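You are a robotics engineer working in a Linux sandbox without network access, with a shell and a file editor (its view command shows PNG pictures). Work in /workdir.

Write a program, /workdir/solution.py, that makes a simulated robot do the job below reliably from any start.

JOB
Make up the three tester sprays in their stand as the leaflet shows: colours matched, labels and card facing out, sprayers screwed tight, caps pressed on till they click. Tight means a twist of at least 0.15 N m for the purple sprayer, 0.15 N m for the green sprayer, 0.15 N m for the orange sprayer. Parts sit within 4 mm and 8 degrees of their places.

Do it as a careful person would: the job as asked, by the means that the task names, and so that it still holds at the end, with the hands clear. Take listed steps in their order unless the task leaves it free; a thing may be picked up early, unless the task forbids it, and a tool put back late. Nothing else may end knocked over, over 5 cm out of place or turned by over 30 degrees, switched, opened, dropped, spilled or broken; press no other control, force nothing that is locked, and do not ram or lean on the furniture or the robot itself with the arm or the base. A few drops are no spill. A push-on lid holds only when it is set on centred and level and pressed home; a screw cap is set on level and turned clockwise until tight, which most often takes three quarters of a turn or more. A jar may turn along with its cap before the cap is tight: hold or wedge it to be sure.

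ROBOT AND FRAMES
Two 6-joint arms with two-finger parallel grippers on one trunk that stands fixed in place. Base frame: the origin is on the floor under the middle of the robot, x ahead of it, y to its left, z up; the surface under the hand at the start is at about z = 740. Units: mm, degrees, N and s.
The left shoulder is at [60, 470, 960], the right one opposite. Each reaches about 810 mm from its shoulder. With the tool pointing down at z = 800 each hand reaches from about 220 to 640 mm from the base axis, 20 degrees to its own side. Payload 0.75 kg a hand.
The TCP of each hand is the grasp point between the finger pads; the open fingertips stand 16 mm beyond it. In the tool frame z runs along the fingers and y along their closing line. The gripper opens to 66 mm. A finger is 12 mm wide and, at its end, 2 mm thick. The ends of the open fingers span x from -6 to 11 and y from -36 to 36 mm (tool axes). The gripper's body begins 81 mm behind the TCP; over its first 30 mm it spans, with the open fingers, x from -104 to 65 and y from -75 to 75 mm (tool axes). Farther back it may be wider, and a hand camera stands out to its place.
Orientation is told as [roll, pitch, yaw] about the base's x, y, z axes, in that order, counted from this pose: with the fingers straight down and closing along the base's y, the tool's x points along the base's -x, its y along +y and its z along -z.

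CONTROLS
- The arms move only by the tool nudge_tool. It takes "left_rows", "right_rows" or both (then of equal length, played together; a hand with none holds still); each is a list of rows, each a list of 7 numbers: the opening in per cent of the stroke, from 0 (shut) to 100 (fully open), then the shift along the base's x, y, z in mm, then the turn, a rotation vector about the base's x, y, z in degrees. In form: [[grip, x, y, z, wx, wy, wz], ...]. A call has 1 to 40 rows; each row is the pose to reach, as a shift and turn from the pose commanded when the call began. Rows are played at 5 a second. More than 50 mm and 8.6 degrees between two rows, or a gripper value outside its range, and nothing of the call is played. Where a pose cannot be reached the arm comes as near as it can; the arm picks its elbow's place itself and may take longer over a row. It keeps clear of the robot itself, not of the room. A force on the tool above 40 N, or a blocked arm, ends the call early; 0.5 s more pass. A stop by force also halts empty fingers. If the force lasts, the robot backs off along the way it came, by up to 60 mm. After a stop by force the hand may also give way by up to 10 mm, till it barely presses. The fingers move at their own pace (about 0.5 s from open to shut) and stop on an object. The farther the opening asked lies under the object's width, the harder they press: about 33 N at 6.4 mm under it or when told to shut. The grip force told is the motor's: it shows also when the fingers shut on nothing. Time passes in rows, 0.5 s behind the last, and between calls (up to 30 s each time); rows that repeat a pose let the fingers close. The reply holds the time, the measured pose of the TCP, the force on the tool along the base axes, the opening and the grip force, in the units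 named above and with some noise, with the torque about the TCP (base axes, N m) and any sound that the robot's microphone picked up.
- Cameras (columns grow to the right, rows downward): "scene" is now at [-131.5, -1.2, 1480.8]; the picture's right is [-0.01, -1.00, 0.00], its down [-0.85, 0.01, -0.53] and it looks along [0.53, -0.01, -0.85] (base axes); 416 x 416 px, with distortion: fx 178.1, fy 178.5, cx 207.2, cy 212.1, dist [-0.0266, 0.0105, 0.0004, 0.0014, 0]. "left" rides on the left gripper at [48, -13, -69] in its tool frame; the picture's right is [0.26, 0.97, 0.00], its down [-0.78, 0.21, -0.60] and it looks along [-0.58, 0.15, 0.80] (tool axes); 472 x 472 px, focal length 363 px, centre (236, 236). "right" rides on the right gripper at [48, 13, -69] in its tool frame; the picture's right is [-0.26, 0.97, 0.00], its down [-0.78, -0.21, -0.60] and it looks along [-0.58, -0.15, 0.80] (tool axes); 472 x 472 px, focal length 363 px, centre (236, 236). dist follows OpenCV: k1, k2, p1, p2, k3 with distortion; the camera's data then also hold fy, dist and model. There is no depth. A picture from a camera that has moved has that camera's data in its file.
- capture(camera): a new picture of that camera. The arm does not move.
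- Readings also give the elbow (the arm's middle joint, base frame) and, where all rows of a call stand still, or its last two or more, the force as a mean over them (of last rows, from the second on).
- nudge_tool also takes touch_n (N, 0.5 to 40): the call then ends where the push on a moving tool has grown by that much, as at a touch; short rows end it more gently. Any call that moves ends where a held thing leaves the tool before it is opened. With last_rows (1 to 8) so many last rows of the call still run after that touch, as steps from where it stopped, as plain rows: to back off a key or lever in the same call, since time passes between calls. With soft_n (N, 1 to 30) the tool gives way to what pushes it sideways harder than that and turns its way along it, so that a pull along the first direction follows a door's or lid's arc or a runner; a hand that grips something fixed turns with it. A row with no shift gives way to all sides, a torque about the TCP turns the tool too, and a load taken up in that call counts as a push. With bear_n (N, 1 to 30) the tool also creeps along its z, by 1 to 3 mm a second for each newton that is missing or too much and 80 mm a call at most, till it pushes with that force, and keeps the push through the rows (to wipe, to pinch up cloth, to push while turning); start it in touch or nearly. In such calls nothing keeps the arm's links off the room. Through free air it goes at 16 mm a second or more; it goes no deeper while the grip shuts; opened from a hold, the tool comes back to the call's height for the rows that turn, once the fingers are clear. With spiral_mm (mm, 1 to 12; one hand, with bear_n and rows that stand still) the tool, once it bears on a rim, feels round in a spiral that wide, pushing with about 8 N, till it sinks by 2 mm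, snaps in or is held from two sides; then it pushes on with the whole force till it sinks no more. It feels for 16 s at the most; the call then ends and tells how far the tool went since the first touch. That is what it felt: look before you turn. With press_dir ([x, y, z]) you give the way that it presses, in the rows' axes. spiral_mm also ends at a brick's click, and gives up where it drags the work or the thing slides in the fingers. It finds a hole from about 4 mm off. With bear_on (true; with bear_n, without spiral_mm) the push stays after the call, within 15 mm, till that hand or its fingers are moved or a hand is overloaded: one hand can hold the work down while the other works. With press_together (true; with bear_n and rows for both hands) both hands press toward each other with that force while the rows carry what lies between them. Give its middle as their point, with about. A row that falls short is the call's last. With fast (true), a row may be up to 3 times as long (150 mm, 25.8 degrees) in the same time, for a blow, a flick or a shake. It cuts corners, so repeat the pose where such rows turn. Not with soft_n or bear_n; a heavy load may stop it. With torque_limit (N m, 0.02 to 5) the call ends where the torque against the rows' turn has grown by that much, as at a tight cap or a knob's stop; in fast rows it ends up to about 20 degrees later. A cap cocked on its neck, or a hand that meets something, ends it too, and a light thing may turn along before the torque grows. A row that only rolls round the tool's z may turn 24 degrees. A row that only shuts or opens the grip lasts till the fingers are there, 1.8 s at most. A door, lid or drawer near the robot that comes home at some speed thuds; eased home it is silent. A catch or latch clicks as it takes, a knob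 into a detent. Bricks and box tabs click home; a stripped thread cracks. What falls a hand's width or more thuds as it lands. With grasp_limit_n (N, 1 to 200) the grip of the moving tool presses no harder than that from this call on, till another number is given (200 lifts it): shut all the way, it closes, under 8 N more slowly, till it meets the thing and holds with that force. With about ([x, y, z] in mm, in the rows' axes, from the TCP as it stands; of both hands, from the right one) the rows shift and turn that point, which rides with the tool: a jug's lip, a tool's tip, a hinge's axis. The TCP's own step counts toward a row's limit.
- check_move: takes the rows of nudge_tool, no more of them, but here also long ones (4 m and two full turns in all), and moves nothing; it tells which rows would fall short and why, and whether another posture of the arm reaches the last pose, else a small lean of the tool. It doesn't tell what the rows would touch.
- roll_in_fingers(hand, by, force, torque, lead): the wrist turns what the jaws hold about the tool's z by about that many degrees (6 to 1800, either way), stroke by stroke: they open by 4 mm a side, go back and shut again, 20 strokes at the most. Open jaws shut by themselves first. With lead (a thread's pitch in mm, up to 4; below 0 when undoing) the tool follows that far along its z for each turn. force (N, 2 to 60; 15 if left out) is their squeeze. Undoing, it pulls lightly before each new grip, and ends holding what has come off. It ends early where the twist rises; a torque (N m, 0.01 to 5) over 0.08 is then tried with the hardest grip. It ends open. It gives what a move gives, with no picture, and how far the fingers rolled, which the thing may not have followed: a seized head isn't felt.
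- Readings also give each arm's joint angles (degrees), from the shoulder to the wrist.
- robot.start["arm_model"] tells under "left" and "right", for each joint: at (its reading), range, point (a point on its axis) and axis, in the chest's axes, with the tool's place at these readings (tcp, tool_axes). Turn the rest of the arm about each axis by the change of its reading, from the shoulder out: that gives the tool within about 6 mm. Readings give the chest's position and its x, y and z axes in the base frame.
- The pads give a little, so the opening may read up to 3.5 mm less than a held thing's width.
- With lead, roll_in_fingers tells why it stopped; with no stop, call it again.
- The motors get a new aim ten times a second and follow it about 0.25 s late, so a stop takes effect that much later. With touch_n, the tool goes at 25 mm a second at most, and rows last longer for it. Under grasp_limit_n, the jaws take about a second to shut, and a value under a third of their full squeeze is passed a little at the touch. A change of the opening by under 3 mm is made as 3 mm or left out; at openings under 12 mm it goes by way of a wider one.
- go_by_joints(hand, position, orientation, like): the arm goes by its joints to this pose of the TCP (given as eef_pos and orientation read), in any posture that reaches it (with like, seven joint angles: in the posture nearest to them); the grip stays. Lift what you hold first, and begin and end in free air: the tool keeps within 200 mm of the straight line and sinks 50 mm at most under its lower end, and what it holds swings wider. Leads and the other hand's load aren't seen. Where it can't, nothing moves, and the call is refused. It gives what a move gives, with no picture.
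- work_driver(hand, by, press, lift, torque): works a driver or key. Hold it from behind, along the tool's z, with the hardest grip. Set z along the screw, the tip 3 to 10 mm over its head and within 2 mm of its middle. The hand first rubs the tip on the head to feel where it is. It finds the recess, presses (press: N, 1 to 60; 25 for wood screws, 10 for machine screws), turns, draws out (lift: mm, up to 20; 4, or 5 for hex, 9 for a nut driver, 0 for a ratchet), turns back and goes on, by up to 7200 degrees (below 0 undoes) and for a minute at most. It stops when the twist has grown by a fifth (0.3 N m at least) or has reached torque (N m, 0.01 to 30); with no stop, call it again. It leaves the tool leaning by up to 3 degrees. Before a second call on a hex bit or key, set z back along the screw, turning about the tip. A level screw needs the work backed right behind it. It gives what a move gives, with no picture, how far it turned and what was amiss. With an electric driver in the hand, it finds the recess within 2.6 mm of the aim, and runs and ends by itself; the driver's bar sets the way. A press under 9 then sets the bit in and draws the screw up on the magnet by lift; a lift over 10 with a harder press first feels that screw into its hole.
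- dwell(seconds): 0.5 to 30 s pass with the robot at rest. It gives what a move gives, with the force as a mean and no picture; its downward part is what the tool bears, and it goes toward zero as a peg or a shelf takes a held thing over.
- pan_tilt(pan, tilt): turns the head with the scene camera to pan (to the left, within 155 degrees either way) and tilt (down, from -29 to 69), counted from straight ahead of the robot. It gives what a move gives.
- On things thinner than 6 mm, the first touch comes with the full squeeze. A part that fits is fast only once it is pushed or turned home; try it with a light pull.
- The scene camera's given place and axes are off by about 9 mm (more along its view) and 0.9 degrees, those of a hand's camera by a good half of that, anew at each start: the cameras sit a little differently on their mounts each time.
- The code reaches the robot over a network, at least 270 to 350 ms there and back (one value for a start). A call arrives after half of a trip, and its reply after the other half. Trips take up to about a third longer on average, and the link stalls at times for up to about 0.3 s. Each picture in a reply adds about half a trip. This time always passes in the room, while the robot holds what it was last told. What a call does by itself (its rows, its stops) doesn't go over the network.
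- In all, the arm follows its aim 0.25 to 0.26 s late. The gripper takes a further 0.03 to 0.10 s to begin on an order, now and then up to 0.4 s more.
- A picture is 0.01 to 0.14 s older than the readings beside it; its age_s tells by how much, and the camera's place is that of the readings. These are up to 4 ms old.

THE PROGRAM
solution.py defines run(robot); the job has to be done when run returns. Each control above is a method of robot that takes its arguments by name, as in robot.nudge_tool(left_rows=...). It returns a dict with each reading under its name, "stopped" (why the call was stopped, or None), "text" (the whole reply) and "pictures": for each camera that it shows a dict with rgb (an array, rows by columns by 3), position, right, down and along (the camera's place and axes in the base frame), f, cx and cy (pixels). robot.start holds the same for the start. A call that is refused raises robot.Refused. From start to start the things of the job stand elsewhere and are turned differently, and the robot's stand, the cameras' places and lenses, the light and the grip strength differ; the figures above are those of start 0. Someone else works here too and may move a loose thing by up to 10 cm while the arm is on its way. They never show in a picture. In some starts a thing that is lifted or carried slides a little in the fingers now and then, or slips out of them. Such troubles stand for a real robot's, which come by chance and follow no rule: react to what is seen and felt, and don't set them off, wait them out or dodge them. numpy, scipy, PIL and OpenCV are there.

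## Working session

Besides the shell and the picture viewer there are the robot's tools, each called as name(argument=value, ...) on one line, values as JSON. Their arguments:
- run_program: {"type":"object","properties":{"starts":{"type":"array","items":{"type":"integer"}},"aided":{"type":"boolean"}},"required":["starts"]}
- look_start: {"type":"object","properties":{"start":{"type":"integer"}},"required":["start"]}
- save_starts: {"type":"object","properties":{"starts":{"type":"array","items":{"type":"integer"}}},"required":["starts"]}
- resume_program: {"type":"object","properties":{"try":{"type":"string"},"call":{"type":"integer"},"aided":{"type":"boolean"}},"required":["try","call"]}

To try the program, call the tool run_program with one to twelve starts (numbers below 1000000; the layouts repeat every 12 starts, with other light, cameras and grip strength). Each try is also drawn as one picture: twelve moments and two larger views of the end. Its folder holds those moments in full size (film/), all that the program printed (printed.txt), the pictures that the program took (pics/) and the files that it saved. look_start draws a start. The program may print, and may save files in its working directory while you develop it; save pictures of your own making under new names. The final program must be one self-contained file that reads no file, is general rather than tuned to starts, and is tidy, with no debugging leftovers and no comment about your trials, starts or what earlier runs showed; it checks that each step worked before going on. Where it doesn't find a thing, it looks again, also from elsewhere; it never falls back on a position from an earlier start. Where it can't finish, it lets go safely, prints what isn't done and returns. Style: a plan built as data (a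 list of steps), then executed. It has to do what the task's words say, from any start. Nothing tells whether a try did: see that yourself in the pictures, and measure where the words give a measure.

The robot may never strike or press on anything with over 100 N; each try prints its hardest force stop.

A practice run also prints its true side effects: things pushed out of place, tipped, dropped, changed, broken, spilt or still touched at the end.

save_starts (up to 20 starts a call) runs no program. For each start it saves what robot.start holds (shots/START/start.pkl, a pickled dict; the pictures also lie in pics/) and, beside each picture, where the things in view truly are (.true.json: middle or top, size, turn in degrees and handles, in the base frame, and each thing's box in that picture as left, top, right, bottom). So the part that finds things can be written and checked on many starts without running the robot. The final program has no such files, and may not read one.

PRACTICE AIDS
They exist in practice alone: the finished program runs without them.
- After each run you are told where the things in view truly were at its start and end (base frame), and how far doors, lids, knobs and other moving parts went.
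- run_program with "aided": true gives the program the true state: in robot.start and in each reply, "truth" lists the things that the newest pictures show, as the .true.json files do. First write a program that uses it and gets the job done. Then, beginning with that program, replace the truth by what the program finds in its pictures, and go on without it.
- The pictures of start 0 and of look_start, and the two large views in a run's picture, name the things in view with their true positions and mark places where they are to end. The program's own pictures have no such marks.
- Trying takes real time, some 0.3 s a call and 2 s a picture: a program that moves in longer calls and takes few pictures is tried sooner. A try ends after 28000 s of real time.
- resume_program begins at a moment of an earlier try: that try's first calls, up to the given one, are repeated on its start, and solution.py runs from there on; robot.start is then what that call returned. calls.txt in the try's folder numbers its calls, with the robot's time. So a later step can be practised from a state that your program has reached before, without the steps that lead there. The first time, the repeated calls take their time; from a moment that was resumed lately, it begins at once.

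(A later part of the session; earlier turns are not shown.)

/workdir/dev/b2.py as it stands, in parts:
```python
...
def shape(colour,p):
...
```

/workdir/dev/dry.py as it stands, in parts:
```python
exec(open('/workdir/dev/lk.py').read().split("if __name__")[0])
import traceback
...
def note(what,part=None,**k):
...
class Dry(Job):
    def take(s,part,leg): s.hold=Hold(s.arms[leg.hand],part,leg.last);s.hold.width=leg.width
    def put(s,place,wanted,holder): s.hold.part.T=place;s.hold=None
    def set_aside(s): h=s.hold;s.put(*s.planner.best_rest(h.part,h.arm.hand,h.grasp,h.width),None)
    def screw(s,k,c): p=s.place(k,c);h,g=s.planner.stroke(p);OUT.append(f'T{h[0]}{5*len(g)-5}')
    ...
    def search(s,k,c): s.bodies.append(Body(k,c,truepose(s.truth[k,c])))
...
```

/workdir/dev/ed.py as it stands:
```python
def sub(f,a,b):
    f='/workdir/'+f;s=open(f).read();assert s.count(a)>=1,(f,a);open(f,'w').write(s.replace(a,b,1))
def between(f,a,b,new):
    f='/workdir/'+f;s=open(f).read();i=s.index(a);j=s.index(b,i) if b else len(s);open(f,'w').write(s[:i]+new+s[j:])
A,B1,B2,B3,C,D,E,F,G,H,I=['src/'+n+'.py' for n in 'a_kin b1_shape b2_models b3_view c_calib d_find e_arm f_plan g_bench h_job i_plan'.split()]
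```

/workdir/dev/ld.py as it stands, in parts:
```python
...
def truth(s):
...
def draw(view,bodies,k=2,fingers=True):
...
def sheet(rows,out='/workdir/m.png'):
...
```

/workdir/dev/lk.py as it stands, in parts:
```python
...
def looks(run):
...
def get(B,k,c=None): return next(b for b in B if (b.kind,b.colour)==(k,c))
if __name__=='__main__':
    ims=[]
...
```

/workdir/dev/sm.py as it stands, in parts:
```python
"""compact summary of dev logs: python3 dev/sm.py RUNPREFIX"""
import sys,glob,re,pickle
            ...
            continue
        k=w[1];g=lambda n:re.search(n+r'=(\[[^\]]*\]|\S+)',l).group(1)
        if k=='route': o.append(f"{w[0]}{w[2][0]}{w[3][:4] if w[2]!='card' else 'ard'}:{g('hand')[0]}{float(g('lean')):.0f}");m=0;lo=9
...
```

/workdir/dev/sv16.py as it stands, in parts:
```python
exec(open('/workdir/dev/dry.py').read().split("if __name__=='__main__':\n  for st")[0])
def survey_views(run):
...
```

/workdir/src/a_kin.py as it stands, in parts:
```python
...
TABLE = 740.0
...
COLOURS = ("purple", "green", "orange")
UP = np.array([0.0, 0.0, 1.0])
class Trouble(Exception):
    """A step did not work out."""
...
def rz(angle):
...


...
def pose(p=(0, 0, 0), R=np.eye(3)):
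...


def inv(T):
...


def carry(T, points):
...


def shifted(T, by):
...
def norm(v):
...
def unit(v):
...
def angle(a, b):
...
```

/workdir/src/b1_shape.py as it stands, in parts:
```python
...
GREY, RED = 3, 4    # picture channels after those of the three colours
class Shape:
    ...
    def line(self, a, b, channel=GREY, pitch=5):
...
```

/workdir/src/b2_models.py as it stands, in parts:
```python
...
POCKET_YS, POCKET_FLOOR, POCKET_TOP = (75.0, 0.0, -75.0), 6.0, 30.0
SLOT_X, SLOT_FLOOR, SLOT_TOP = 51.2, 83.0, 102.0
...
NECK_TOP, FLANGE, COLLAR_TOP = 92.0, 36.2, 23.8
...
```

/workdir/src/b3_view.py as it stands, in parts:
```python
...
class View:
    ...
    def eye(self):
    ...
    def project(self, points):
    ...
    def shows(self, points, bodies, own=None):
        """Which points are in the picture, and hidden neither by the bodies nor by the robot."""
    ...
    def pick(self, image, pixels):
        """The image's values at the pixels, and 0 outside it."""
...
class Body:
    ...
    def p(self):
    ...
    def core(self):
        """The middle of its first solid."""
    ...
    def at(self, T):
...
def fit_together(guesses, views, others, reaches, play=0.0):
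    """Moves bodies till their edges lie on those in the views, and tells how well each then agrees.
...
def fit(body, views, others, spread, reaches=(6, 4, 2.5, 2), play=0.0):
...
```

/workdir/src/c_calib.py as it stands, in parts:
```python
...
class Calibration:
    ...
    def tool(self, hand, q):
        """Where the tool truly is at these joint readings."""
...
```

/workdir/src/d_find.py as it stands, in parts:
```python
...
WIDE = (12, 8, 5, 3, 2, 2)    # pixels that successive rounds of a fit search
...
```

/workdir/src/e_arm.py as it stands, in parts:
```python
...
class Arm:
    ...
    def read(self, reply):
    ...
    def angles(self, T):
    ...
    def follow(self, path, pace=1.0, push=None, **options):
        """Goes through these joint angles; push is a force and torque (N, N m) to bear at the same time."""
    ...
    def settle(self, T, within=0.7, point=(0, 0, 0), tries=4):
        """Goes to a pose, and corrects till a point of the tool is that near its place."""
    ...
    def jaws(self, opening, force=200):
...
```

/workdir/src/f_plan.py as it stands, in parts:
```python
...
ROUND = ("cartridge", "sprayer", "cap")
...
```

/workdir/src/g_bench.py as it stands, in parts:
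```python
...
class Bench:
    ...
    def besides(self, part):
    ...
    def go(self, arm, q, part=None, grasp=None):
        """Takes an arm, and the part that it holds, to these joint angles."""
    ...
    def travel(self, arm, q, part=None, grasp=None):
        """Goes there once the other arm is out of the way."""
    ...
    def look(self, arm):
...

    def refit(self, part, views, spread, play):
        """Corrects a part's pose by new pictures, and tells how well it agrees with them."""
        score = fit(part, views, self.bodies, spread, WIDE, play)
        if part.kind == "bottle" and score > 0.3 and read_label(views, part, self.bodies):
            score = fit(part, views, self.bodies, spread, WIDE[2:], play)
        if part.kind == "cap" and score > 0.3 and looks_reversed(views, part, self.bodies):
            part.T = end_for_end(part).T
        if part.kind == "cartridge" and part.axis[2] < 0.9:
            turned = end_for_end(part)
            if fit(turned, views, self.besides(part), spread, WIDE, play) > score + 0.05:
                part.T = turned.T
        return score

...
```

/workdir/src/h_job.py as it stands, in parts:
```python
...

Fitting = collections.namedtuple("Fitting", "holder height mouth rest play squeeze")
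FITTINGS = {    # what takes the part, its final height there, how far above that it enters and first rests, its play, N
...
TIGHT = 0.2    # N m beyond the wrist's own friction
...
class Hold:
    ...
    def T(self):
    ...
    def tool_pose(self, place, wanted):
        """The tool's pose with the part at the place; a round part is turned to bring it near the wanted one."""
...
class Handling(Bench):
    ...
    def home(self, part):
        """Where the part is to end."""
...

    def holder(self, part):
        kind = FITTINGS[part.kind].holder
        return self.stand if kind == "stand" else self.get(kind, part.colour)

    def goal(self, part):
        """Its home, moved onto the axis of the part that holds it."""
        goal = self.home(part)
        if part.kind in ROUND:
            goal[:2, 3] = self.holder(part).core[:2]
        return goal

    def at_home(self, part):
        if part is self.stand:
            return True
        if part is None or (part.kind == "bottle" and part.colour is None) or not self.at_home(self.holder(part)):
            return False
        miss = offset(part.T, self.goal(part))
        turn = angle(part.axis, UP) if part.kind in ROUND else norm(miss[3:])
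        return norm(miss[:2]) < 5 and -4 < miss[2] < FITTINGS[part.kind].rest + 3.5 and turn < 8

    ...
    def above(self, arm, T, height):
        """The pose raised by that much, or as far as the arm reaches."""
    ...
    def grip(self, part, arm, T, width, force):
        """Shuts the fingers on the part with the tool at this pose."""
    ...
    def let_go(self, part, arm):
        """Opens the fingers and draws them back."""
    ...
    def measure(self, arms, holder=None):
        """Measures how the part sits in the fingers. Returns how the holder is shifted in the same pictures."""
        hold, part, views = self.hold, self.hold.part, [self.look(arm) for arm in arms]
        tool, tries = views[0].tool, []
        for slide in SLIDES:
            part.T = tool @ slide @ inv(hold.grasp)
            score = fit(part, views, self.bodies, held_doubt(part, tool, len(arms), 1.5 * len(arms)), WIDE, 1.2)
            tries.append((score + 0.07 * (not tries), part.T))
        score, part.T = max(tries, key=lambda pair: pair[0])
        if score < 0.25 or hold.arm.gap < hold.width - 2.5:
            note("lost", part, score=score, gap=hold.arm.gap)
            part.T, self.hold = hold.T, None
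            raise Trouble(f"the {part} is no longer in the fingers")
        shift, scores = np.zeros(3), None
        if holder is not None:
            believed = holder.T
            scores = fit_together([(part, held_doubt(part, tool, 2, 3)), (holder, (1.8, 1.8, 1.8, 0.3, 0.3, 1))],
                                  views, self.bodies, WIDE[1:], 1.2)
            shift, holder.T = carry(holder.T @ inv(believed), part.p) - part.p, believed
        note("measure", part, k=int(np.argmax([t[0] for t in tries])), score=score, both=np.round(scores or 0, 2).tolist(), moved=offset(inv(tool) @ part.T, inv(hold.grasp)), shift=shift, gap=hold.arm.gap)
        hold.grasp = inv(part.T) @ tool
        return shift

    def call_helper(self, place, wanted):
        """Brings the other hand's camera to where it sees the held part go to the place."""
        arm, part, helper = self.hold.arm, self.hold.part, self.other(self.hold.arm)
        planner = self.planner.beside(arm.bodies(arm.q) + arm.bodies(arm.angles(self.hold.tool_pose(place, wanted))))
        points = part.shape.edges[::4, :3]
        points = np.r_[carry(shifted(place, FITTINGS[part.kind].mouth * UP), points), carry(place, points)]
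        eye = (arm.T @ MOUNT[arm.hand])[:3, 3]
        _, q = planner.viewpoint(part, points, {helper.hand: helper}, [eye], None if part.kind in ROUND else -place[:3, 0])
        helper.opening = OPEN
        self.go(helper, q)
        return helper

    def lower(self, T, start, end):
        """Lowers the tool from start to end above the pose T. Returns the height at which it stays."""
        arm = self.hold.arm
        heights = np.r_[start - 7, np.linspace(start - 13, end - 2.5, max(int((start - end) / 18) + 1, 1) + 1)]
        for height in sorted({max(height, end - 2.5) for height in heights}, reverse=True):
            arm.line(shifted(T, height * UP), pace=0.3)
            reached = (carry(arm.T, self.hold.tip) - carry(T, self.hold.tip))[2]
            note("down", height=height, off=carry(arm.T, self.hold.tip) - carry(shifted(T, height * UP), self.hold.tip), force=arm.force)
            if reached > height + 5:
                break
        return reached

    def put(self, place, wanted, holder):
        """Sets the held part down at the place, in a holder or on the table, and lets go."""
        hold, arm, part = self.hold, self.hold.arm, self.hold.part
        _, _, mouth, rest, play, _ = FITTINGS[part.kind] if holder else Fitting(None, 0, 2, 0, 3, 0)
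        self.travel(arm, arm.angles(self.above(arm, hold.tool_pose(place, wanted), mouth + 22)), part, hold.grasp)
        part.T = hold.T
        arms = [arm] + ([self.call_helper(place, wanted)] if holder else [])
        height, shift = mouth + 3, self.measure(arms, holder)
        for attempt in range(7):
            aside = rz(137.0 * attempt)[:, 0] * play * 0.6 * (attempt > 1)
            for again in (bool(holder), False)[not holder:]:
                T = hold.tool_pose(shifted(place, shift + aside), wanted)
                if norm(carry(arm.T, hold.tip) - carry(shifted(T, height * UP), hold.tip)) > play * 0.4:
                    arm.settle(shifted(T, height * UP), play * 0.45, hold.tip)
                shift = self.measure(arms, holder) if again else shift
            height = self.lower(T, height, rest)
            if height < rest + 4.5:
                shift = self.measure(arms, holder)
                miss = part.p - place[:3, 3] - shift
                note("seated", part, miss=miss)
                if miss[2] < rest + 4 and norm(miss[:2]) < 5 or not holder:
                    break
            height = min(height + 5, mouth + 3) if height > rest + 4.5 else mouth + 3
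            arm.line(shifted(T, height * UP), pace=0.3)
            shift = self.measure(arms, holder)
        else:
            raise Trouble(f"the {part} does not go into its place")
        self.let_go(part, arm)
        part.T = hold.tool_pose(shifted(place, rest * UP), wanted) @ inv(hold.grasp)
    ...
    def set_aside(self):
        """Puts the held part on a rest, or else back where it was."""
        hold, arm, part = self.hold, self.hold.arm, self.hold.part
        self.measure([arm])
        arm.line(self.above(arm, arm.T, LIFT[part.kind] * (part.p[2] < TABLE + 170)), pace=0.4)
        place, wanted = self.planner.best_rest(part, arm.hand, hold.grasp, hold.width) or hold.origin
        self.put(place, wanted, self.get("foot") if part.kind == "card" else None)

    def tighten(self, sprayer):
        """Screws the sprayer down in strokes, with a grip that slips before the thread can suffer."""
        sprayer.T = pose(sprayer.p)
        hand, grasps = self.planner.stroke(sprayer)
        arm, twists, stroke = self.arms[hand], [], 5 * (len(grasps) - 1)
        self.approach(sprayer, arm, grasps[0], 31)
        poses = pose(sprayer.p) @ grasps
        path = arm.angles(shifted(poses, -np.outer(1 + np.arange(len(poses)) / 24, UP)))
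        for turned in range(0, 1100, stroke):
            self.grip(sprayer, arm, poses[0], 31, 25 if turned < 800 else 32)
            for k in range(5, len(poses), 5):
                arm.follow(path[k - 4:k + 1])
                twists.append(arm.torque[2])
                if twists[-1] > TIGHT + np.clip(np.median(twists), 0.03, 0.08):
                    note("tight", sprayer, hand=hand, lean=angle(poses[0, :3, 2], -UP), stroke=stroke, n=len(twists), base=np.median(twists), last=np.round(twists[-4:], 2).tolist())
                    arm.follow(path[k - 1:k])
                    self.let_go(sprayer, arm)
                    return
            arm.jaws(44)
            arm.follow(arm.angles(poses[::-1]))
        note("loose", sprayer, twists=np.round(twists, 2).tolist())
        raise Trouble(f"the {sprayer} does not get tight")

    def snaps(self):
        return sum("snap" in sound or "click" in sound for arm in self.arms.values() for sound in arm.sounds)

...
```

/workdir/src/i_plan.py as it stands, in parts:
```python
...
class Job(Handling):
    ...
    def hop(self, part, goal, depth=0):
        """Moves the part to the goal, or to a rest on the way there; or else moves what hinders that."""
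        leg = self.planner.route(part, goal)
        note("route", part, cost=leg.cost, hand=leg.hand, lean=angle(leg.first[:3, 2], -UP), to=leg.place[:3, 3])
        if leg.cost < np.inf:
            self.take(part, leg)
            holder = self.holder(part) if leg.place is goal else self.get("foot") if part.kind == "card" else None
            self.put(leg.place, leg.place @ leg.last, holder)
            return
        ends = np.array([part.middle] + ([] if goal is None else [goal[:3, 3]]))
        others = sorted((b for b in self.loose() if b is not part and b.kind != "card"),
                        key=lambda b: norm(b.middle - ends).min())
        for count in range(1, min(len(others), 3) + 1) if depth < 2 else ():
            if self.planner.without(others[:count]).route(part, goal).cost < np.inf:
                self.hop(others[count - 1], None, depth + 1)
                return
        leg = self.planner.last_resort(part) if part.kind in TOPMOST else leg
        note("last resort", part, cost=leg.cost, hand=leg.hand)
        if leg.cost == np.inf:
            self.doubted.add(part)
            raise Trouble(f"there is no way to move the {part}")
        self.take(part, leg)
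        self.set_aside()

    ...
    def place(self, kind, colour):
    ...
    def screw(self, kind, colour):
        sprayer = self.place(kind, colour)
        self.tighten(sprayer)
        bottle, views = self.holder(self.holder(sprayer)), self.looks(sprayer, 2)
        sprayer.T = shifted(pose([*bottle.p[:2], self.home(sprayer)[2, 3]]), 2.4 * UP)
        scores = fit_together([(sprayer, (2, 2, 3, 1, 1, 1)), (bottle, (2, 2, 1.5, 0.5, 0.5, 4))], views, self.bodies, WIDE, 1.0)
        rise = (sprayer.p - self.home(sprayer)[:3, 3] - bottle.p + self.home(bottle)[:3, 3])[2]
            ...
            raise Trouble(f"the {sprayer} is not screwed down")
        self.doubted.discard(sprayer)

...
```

View /workdir/m.png

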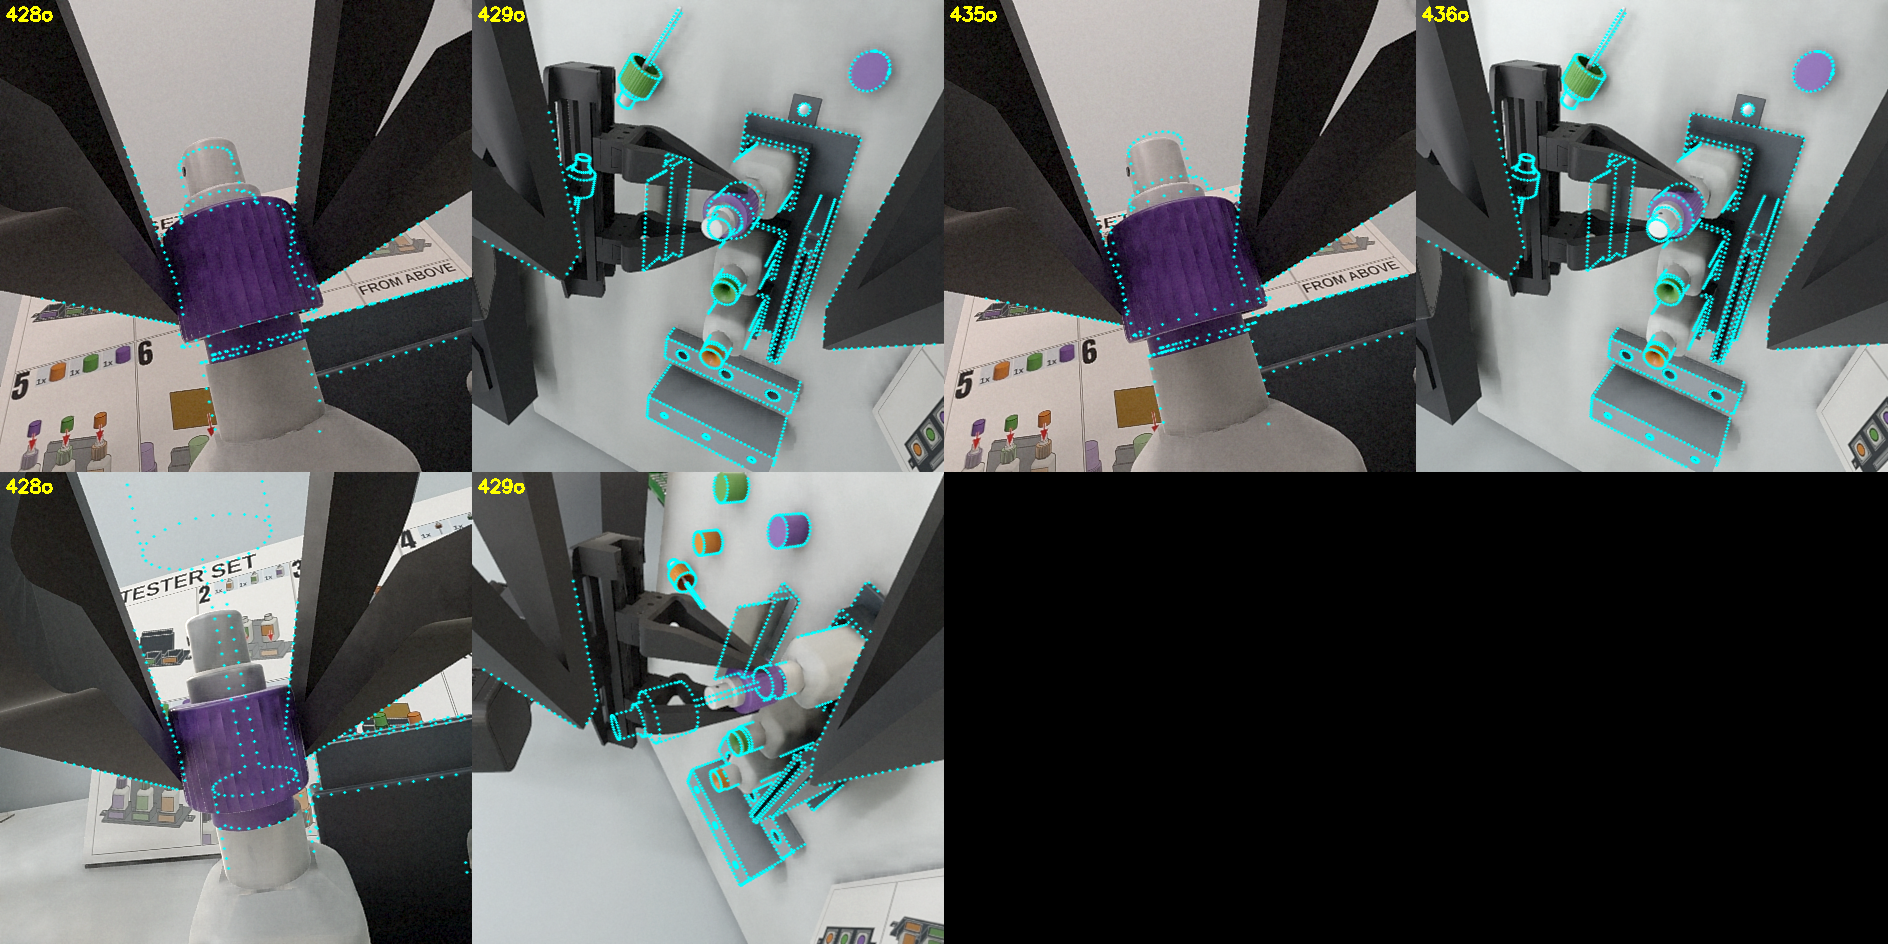

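```bash
cd /workdir && sed -n '3,22p' runs/017_start67/out.txt | grep -v ' down ' | cut -c1-220; grep -A12 '^\[162\] route' runs/017_start67/out.txt | grep -v ' down '| cut -c1-220; cat > /tmp/t1.py <<'EOF'
exec(open('/workdir/dev/lk.py').read().split("if __name__")[0])
L=looks('017_start67');print([c for c in L.calls if 60<c<210])
ims=[]
for c in [c for c in L.calls if 66<c<82][:4]+[c for c in L.calls if 181<c<210][:6]:
    v=L[c];nxt=L[L.calls[L.calls.index(c)+1]];b=get(nxt.bodies,'bottle',0) if c<100 else get(L[186 if c<186 else 189 if 189 in L.calls else c].bodies,'bottle',2)
    im=draw(v,[b],1);cv2.putText(im,str(c),(5,20),0,.6,(255,255,0),2);ims.append(cv2.resize(im,None,fx=.8,fy=.8))
sheet([ims[:5],ims[5:]])
EOF
python3 /tmp/t1.py
```

```text
[64] route purple bottle cost=6.59 hand=left lean=30.00 to=[550.6  14.5 746. ]
[68] approach purple bottle score=0.66 moved=[ 0.3 -0.5  0.1 -0.1 -0.5 -1.9] TRUE mine-[ 0.3 -0.4  1. ] tilt 0/0.1 yaw -32/-33
[76] measure purple bottle k=8 score=0.37 both=0 moved=[ 4.3 -2.4 -2.7  0.5  5.  -1.1] shift=[0. 0. 0.] gap=21.40 TRUE mine-[-5.1 -2.3  1.7] tilt 0/4.9 yaw -32/-32
[80] measure purple bottle k=0 score=0.89 both=[0.78, 0.79] moved=[-9.   2.1  6.7 -0.8 -5.5  0.5] shift=[ 0.  -0.2 -0.6] gap=21.20 TRUE mine-[ 0.4 -0.1  0.4] tilt 6/6.0 yaw -91/-90
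[85] measure purple bottle k=0 score=0.90 both=[0.8, 0.79] moved=[-0.1  0.1  0.1  0.  -0.1  0.2] shift=[-0.2 -0.1  0.1] gap=21.20 TRUE mine-[ 0.5 -0.9  0.7] tilt 1/0.3 yaw -91/-91
[95] measure purple bottle k=0 score=0.90 both=[0.81, 0.77] moved=[-0.1  0.1  0.  -0.  -0.1  0.1] shift=[ 0.   0.3 -0.4] gap=21.20 TRUE mine-[ 0.5 -0.5  0.2] tilt 0/0.6 yaw -90/-90
[95] seated purple bottle miss=[ 1.2 -1.6  0.6] TRUE mine-[ 0.5 -0.5  0.2] tilt 0/0.6 yaw -90/-90
[100] put purple bottle score=0.80 off=[ 0.8 -1.   0.6] lean=0.39 TRUE mine-[ 0.6 -0.3  0.6] tilt 0/0.4 yaw -90/-90
== 100 place bottle 0 t=205
[100] route green bottle cost=inf hand=left lean=90.00 to=[639.  -10.3 740. ] TRUE mine-[ 0.3 -0.4 -0. ] tilt 0/0.4 yaw 17/16
[100] last resort green bottle cost=5.66 hand=right TRUE mine-[ 0.3 -0.4 -0. ] tilt 0/0.4 yaw 17/16
[105] approach green bottle score=0.87 moved=[ 0.1 -0.1  0.1  0.1 -0.3  0.8] TRUE mine-[ 0.2 -0.6  0. ] tilt 0/0.3 yaw 17/17
[111] measure green bottle k=0 score=0.60 both=0 moved=[ -0.6 -12.   -2.3   5.1   0.5  -5.2] shift=[0. 0. 0.] gap=21.20 TRUE mine-[-2.1 -1.   0.3] tilt 8/9.4 yaw 22/17
[112] measure green bottle k=0 score=0.70 both=0 moved=[-0.7 -2.   0.4  0.2 -0.2 -1.5] shift=[0. 0. 0.] gap=21.20 TRUE mine-[-1.1 -1.4 -0.3] tilt 8/8.2 yaw 22/17
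[116] measure green bottle k=0 score=0.76 both=0 moved=[-0.4  0.1  1.1 -0.6 -0.1 -0.4] shift=[0. 0. 0.] gap=21.10 TRUE mine-[ 1.  -0.8  0.1] tilt 1/0.3 yaw 95/91
[162] route orange bottle cost=11.15 hand=left lean=10.00 to=[270.  60. 740.] TRUE mine-[ 0.9 -0.6  0.4] tilt 0/0.4 yaw -5/-6
[168] approach orange bottle score=0.78 moved=[ 0.7 -0.1  0.3 -0.2 -0.4  1.6] TRUE mine-[ 1.3 -0.5  0.7] tilt 0/0.1 yaw -5/-4
[176] measure orange bottle k=0 score=0.92 both=0 moved=[-0.8 -0.3  0.4  0.1 -0.3 -0.9] shift=[0. 0. 0.] gap=21.20 TRUE mine-[1.6 0.1 0.8] tilt 0/0.2 yaw -5/-3
[178] measure orange bottle k=0 score=0.83 both=0 moved=[-0.   0.2 -0.1 -0.2 -0.1 -0.5] shift=[0. 0. 0.] gap=21.20 TRUE mine-[1.6 0.4 2.2] tilt 0/0.3 yaw -47/-44
[182] measure orange bottle k=0 score=0.87 both=0 moved=[ 0.7 -0.4 -0.1  0.2  0.5 -0.4] shift=[0. 0. 0.] gap=21.20 TRUE mine-[1.2 1.  1.8] tilt 0/0.3 yaw -47/-45
[182] seated orange bottle miss=[ 0.1 -3.3  1.8] TRUE mine-[1.2 1.  1.8] tilt 0/0.3 yaw -47/-45
[186] put orange bottle score=0.42 off=[ 1.6 -2.5 -6.9] lean=0.98 TRUE mine-[ 2.4 -0.2 -6.9] tilt 0/1.0 yaw -48/-48
[186] route orange bottle cost=5.65 hand=right lean=20.00 to=[ 550.3 -135.5  746. ] TRUE mine-[ 2.4 -0.2 -6.9] tilt 0/1.0 yaw -48/-48
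[191] approach orange bottle score=0.35 moved=[-2.2 -2.3  6.   0.1  0.6  6.7] TRUE mine-[ 0.7 -2.6 -1. ] tilt 0/1.1 yaw -48/-41
Setback: the orange bottle is not as it was.
== 199 recovered t=394
[61, 63, 66, 68, 76, 79, 80, 84, 85, 94, 95, 99, 100, 103, 105, 111, 112, 116, 121, 125, 128, 130, 137, 141, 142, 146, 147, 156, 157, 161, 162, 166, 168, 176, 178, 182, 186, 189, 191, 201, 204, 206, 208]
```

View /workdir/m.png

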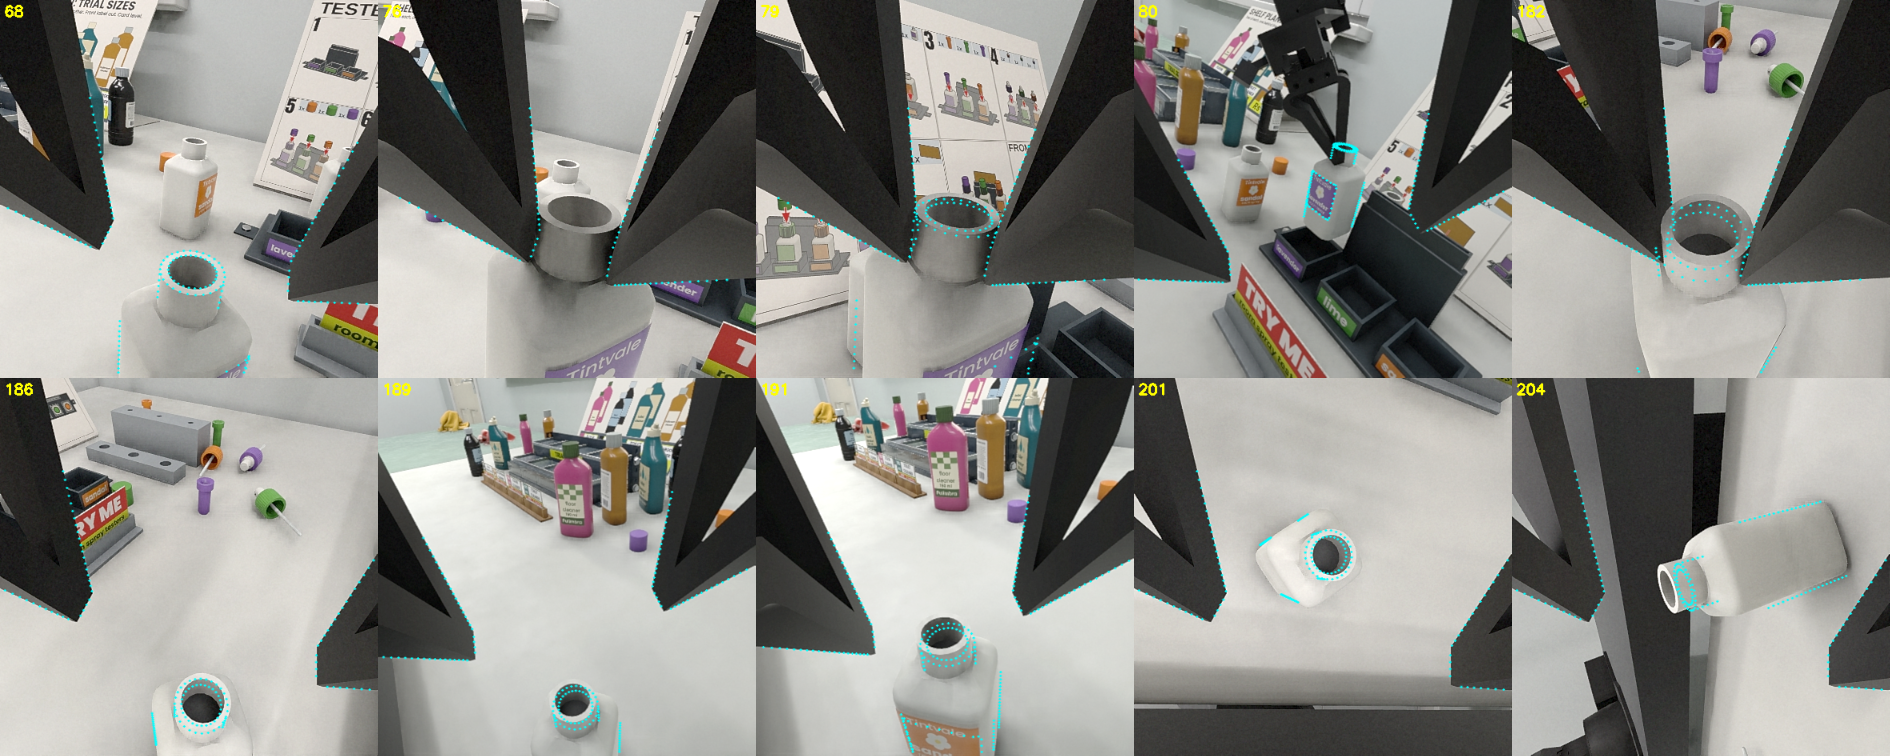

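```bash
cd /workdir && grep -h ' tight ' runs/017*/out.txt | cut -c1-150; cat > /tmp/t1.py <<'EOF'
exec(open('/workdir/dev/lk.py').read().split("if __name__")[0])
import re
for st in (60,67,71):
    L=looks(f'017_start{st}')
    for l in open(f'/workdir/runs/017_start{st}/out.txt'):
        if ' screwed ' in l:
            c=int(l[1:l.index(']')]);col=COLOURS.index(l.split()[2]);k=L.calls.index(c);V=[L[x] for x in L.calls[k-1:k+1]];o=[]
            for z0 in (0,2.4,4.8):
                B=[b.at(b.T.copy()) for b in V[1].bodies];s,b=get(B,'sprayer',col),get(B,'bottle',col);s.T=pose([*b.p[:2],826+z0])
                sc=fit_together([(s,(2,2,3,1,1,1)),(b,(2,2,1.5,.5,.5,4))],V,B,WIDE,1.)
                B2=[b.at(b.T.copy()) for b in V[1].bodies];s2=get(B2,'sprayer',col);s2.T=pose([*b.p[:2],826+z0]);sc2=fit(s2,V,B2,(2,2,3,.5,.5,1),WIDE,.3)
                o.append(f'{s.p[2]-826:.1f},{b.p[2]-746:.1f} {np.round(sc,2)} alone {s2.p[2]-826:.1f} {sc2:.2f}')
            print(st,col,[int(90-angle(v.eye-s.p,UP)) for v in V],' | '.join(o))
EOF
python3 /tmp/t1.py
```

```text
[580] tight purple sprayer hand=left lean=40.00 stroke=75 n=24 base=0.05 last=[0.05, 0.08, 0.22, 0.47]
[765] tight green sprayer hand=right lean=30.00 stroke=100 n=25 base=0.05 last=[0.17, 0.2, 0.08, 0.35]
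[871] tight orange sprayer hand=right lean=20.00 stroke=125 n=23 base=0.05 last=[0.05, 0.06, 0.11, 0.27]
[524] tight purple sprayer hand=left lean=40.00 stroke=75 n=23 base=0.05 last=[0.06, 0.06, 0.16, 0.35]
[671] tight green sprayer hand=right lean=30.00 stroke=100 n=23 base=0.06 last=[0.04, 0.06, 0.1, 0.58]
[803] tight orange sprayer hand=right lean=20.00 stroke=125 n=23 base=0.06 last=[0.06, 0.05, 0.13, 0.28]
[641] tight green sprayer hand=right lean=0.00 stroke=125 n=23 base=0.06 last=[0.06, 0.06, 0.11, 0.39]
[747] tight orange sprayer hand=right lean=0.00 stroke=125 n=23 base=0.06 last=[0.04, 0.04, 0.14, 0.33]
[852] tight purple sprayer hand=right lean=10.00 stroke=125 n=23 base=0.04 last=[0.08, 0.02, 0.09, 0.35]
60 0 [31, 76] 0.3,1.3 [0.72 0.78] alone -0.0 0.72 | 0.3,1.3 [0.72 0.78] alone -0.0 0.72 | 3.5,1.4 [0.55 0.77] alone 2.4 0.54
60 1 [47, 34] 0.2,0.8 [0.64 0.85] alone 0.0 0.64 | 0.2,0.8 [0.64 0.85] alone 0.1 0.64 | 0.5,1.0 [0.59 0.83] alone 0.9 0.47
60 2 [74, 33] 0.4,2.0 [0.73 0.85] alone 0.0 0.73 | 0.4,2.0 [0.73 0.85] alone 0.1 0.73 | 0.9,2.0 [0.56 0.85] alone 1.9 0.54
67 0 [34, 75] -0.1,1.0 [0.7  0.79] alone -0.0 0.70 | -0.1,1.0 [0.71 0.79] alone -0.0 0.70 | 4.0,1.2 [0.51 0.78] alone 2.4 0.54
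67 1 [46, 74] -0.5,0.3 [0.72 0.94] alone -0.6 0.72 | 2.3,0.7 [0.55 0.94] alone -0.6 0.72 | 4.7,0.0 [0.5  0.93] alone 1.9 0.53
67 2 [75, 31] 0.3,1.3 [0.7  0.82] alone 0.1 0.70 | 0.3,1.4 [0.7  0.82] alone 0.1 0.70 | 0.4,1.4 [0.7  0.82] alone 0.2 0.70
71 1 [74, 46] 0.3,0.6 [0.68 0.87] alone 0.1 0.69 | 0.4,0.6 [0.68 0.87] alone 0.2 0.69 | 0.4,0.6 [0.68 0.87] alone 0.2 0.69
71 2 [74, 34] 0.3,0.3 [0.75 0.74] alone 0.0 0.76 | 1.0,-1.3 [0.59 0.73] alone 0.0 0.76 | 1.9,-2.2 [0.52 0.73] alone 2.6 0.56
71 0 [74, 31] -0.7,1.0 [0.72 0.84] alone -0.1 0.72 | -0.7,1.0 [0.72 0.84] alone -0.1 0.72 | -0.6,1.1 [0.72 0.84] alone -0.0 0.72
```

```bash
cd /workdir && python3 - <<'EOF'
exec(open('dev/ed.py').read())
between(H,"Fitting = coll","TIGHT =",'''Fitting = collections.namedtuple("Fitting", "height rest squeeze gates")    # final height, first rest above it, N
Gate = collections.namedtuple("Gate", "kind mouth play")    # what the part enters, how far above its final height
FITTINGS = {
    "bottle": Fitting(POCKET_FLOOR, 0, 22, [Gate("stand", POCKET_TOP - POCKET_FLOOR, 1.6)]),
    "cartridge": Fitting(POCKET_FLOOR + NECK_TOP - FLANGE, 0, 15, [Gate("bottle", FLANGE, 1.2)]),
    "sprayer": Fitting(POCKET_FLOOR + 80, 4.8, 20, [Gate("cartridge", 77, 2.0), Gate("bottle", NECK_TOP - 80, 1.2)]),
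    "cap": Fitting(POCKET_FLOOR + 80 + COLLAR_TOP, 1.7, 12, [Gate("sprayer", 20, 1.4)]),
    "card": Fitting(SLOT_FLOOR, 0, 20, [Gate("stand", SLOT_TOP - SLOT_FLOOR, 1.4)])}
''')
between(H,"    def holder(self, part):","    def goal",'''    def holder(self, part, gate=0):
        kind = FITTINGS[part.kind].gates[gate].kind
        return self.stand if kind == "stand" else self.get(kind, part.colour)

''')
between(H,"    def goal(self, part):","    def at_home",'''    def goal(self, part, gate=-1):
        """Its home, moved onto the axis of the part that it goes into or over."""
        goal = self.home(part)
        if part.kind in ROUND:
            goal[:2, 3] = self.holder(part, gate).core[:2]
        return goal

''')
sub(H,"(holder, (1.8, 1.8, 1.8, 0.3, 0.3, 1))","(holder, (2.2, 2.2, 1.8, 0.3, 0.3, 1))")
sub(H,"FITTINGS[part.kind].mouth * UP","FITTINGS[part.kind].gates[0].mouth * UP")
between(H,"    def lower(self","    def set_aside",'''    def lower(self, T, start, end):
        """Lowers the tool from start to end above the pose T. Returns the height at which it stays."""
        arm = self.hold.arm
        heights = np.r_[start - 7, np.linspace(start - 13, end, max(int((start - end - 3) / 18) + 1, 1) + 1)]
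        for height in sorted({max(height, end) for height in heights}, reverse=True):
            arm.line(shifted(T, height * UP), pace=0.3)
            reached = (carry(arm.T, self.hold.tip) - carry(T, self.hold.tip))[2]
            note("down", height=height, off=carry(arm.T, self.hold.tip) - carry(shifted(T, height * UP), self.hold.tip), force=arm.force)
            if reached > height + 5:
                break
        return reached

    def centre(self, place, wanted, height, arms, holder, play):
        """Holds the part that high over the place, as the holder shows it. Returns the tool's pose at the place."""
        hold = self.hold
        for _ in arms:
            T = hold.tool_pose(shifted(place, self.measure(arms, holder)), wanted)
            if norm(carry(hold.arm.T, hold.tip) - carry(shifted(T, height * UP), hold.tip)) < play * 0.4:
                break
            hold.arm.settle(shifted(T, height * UP), play * 0.45, hold.tip)
        return T

    def put(self, place, wanted, final=False):
        """Sets the held part down, at its home or on a rest, and lets go."""
        hold, arm, part = self.hold, self.hold.arm, self.hold.part
        _, rest, _, gates = FITTINGS[part.kind]
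        if final:
            holders, places = zip(*((self.holder(part, k), self.goal(part, k)) for k in range(len(gates))))
        elif part.kind == "card":
            holders, places = [self.get("foot")], [place]
        else:
            rest, gates, holders, places = 0, [Gate("table", 2, 3)], [None], [place]
        height = gates[0].mouth + 22
        self.travel(arm, arm.angles(self.above(arm, hold.tool_pose(place, wanted), height)), part, hold.grasp)
        part.T = hold.T
        arms, k = [arm] + ([self.call_helper(place, wanted)] if holders[0] else []), 0
        for attempt in range(10):
            aside = rz(137.0 * attempt)[:, 0] * gates[k].play * 0.6 * (attempt > 1 + k)
            height = min(height, gates[k].mouth + 3)
            T = self.centre(shifted(places[k], aside), wanted, height, arms, holders[k], gates[k].play)
            height = self.lower(T, height, gates[k + 1].mouth + 3 if gates[k + 1:] else rest - 2.5)
            if height < rest + 4.5:
                miss = -self.measure(arms, holders[k]) + part.p - places[k][:3, 3]
                note("seated", part, miss=miss)
                if miss[2] < rest + 4 and norm(miss[:2]) < 5 or not holders[k]:
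                    break
                height = gates[k].mouth
            if gates[k + 1:] and height < gates[k + 1].mouth + 6:
                k += 1
            else:
                k -= k > 0 and height > gates[k].mouth + 6
                height = min(height + 5, gates[k].mouth + 3)
                arm.line(shifted(T, height * UP), pace=0.3)
        else:
            raise Trouble(f"the {part} does not go into its place")
        self.let_go(part, arm)
        part.T = hold.tool_pose(shifted(places[k], [*miss[:2], rest]), wanted) @ inv(hold.grasp)
        spread = (2, 2, 2, 0.5, 0.5, 4) if holders[k] else (1, 1, 0.4, 0.3, 0.3, 3)
        score = self.refit(part, [self.look(a) for a in arms], spread, 1.0)
        note("put", part, score=score, off=part.p - place[:3, 3], lean=angle(part.axis, place[:3, 2]))
        if score > 0.45:
            self.doubted.discard(part)

''')
sub(H,'''self.put(place, wanted, self.get("foot") if part.kind == "card" else None)''',"self.put(place, wanted)")
between(I,"            holder = self.holder(part) if leg.place","            return\n        ends","            self.put(leg.place, leg.place @ leg.last, leg.place is goal)\n")
between(H,"        for turned in range(0, 1100","        note(\"loose\"",'''        for turned in range(0, 1100, stroke):
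            self.grip(sprayer, arm, poses[0], 31, 25 if turned < 800 else 32)
            k = firm = 0
            while k < len(path) - 1:
                steps = path[k + 1:k + (2 if firm else 6)]
                arm.follow(steps)
                k += len(steps)
                twists.append(arm.torque[2])
                firm = firm + 1 if twists[-1] > TIGHT + np.clip(np.median(twists), 0.03, 0.08) else 0
                if firm == 2:
                    note("tight", sprayer, hand=hand, lean=angle(poses[0, :3, 2], -UP), stroke=stroke, n=len(twists), base=np.median(twists), last=np.round(twists[-4:], 2).tolist())
                    arm.follow(path[k - 1:k])
                    self.let_go(sprayer, arm)
                    return
            arm.jaws(44)
            arm.follow(arm.angles(poses[::-1]))
''')
between(I,"        bottle, views = self.holder","        self.doubted.discard(sprayer)",'''        views, seat = self.looks(sprayer, 2), self.goal(sprayer)
        tries = [sprayer.at(shifted(seat, rise * UP)) for rise in (0, FITTINGS[kind].rest)]
        scores = [fit(body, views, self.besides(sprayer), (2, 2, 3, 0.5, 0.5, 1), WIDE, 0.3) for body in tries]
        sprayer.T = tries[np.argmax(scores)].T
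        note("screwed", sprayer, rise=sprayer.p[2] - seat[2, 3], scores=np.round(scores, 2).tolist())
        if max(scores) < 0.3 or sprayer.p[2] - seat[2, 3] > 2.6:
            raise Trouble(f"the {sprayer} is not screwed down")
''')
between(G,"    def refit(self","        if part.kind == \"bottle\" and score",'''    def refit(self, part, views, spread, play):
        """Corrects a part's pose by new pictures, and tells how well it agrees with them."""
        believed = part.T
        score = fit(part, views, self.bodies, spread, WIDE, play)
        for shift in np.r_[np.eye(3), -np.eye(3)] * 2 * spread[:3] if score < 0.55 else ():
            other = part.at(shifted(believed, shift))
            better = fit(other, views, self.besides(part), spread, WIDE, play)
            if better > score + 0.06:
                score, part.T = better, other.T
''')
sub('dev/dry.py',"def put(s,place,wanted,holder)","def put(s,place,wanted,final=0)")
sub('dev/sm.py',"re.search(n+r'=","re.search(' '+n+r'=")
EOF
cat > /tmp/t1.py <<'EOF'
exec(open('/workdir/dev/lk.py').read().split("if __name__")[0])
# statistics for noticing moved bystanders
rng=np.random.default_rng(0);R={}
def signs(b,v,B):
    "share of the part's tell-tale points that show as they should; None if hardly in view"
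    if b.kind=='bottle':
        P=carry(b.T,rz(np.arange(0,360,45.))[...,0]*4+NECK_TOP*UP)+0.5*UP
        if unit(v.eye-P[0])[2]<.45 or norm(v.eye-P[0])>420 or not v.shows(P+6*UP,[x for x in B if x is not b]).all() or not v.shows(P,[x for x in B if x is not b]).all(): return None
        g=v.channels[GREY];ring=carry(b.T,rz(np.arange(0,360,45.))[...,0]*15+74*UP)
        return np.median(v.pick(g,v.project(P)))/np.percentile(v.pick(g,v.project(ring)),70).clip(.01)
    P=carry(b.T,b.shape.waist*UP+np.r_[np.eye(3),-np.eye(3)]*5)
    if norm(v.eye-P[0])>420 or not v.shows(P,[x for x in B if x is not b]).all(): return None
    return (v.pick(v.tints,v.project(P))==b.colour).mean()
for st in (60,67,71):
    L=looks(f'017_start{st}')
    for c in L.calls[30::2]:
        v=L[c]
        for b in v.bodies:
            if b.kind in('bottle',*ROUND) and b.p[2]<TABLE+25 and norm(b.p-v.tool[:3,3])>110 and (b.kind,b.colour) in v.truth and norm(b.middle-v.truth[b.kind,b.colour]['centre'])<10:
                if (b.p-v.eye)@v.T[:3,2]<30: continue
                s=signs(b,v,v.bodies)
                if s is not None: R.setdefault((b.kind,'in'),[]).append((s,st,c,b.colour))
                m=b.at(shifted(b.T,rz(rng.uniform(0,360))[:,0]*60));s=signs(m,v,[x for x in v.bodies if x is not b])
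                if s is not None: R.setdefault((b.kind,'off'),[]).append((s,st,c,b.colour))
for k,x in sorted(R.items()): print(k,len(x),np.percentile([y[0] for y in x],[0,2,5,20,50,80,95,98,100]),(sorted(x)[:4] if k[0]!='bottle' else sorted(x)[-4:]) if k[1]=='in' else '')
EOF
python3 /tmp/t1.py | sed 's/np.float..//g'
```

```text
('bottle', 'in') 46 [0.32 0.33 0.35 0.48 0.61 0.69 0.75 0.77 0.93] [((0.74924743), 67, 239, 0), ((0.7492557), 67, 249, 0), ((0.7547225), 67, 254, 0), ((0.925981), 67, 274, 0)]
('bottle', 'off') 222 [ 0.34  0.37  0.42  0.68  0.97  1.07  1.3   1.47 65.53] 
('cap', 'in') 86 [1. 1. 1. 1. 1. 1. 1. 1. 1.] [((1.0), 60, 93, 2), ((1.0), 60, 98, 2), ((1.0), 60, 104, 0), ((1.0), 60, 187, 2)]
('cap', 'off') 54 [0. 0. 0. 0. 0. 0. 0. 0. 0.] 
('cartridge', 'in') 26 [0.67 0.67 0.71 1.   1.   1.   1.   1.   1.  ] [((0.6666666666666666), 60, 356, 2), ((0.6666666666666666), 71, 353, 2), ((0.8333333333333334), 71, 273, 0), ((1.0), 60, 66, 0)]
('cartridge', 'off') 22 [0. 0. 0. 0. 0. 0. 0. 0. 0.] 
('sprayer', 'in') 22 [0.17 0.17 0.17 0.37 0.67 1.   1.   1.   1.  ] [((0.16666666666666666), 60, 98, 2), ((0.16666666666666666), 67, 249, 2), ((0.16666666666666666), 67, 254, 2), ((0.3333333333333333), 67, 233, 2)]
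('sprayer', 'off') 19 [0. 0. 0. 0. 0. 0. 0. 0. 0.] 
```

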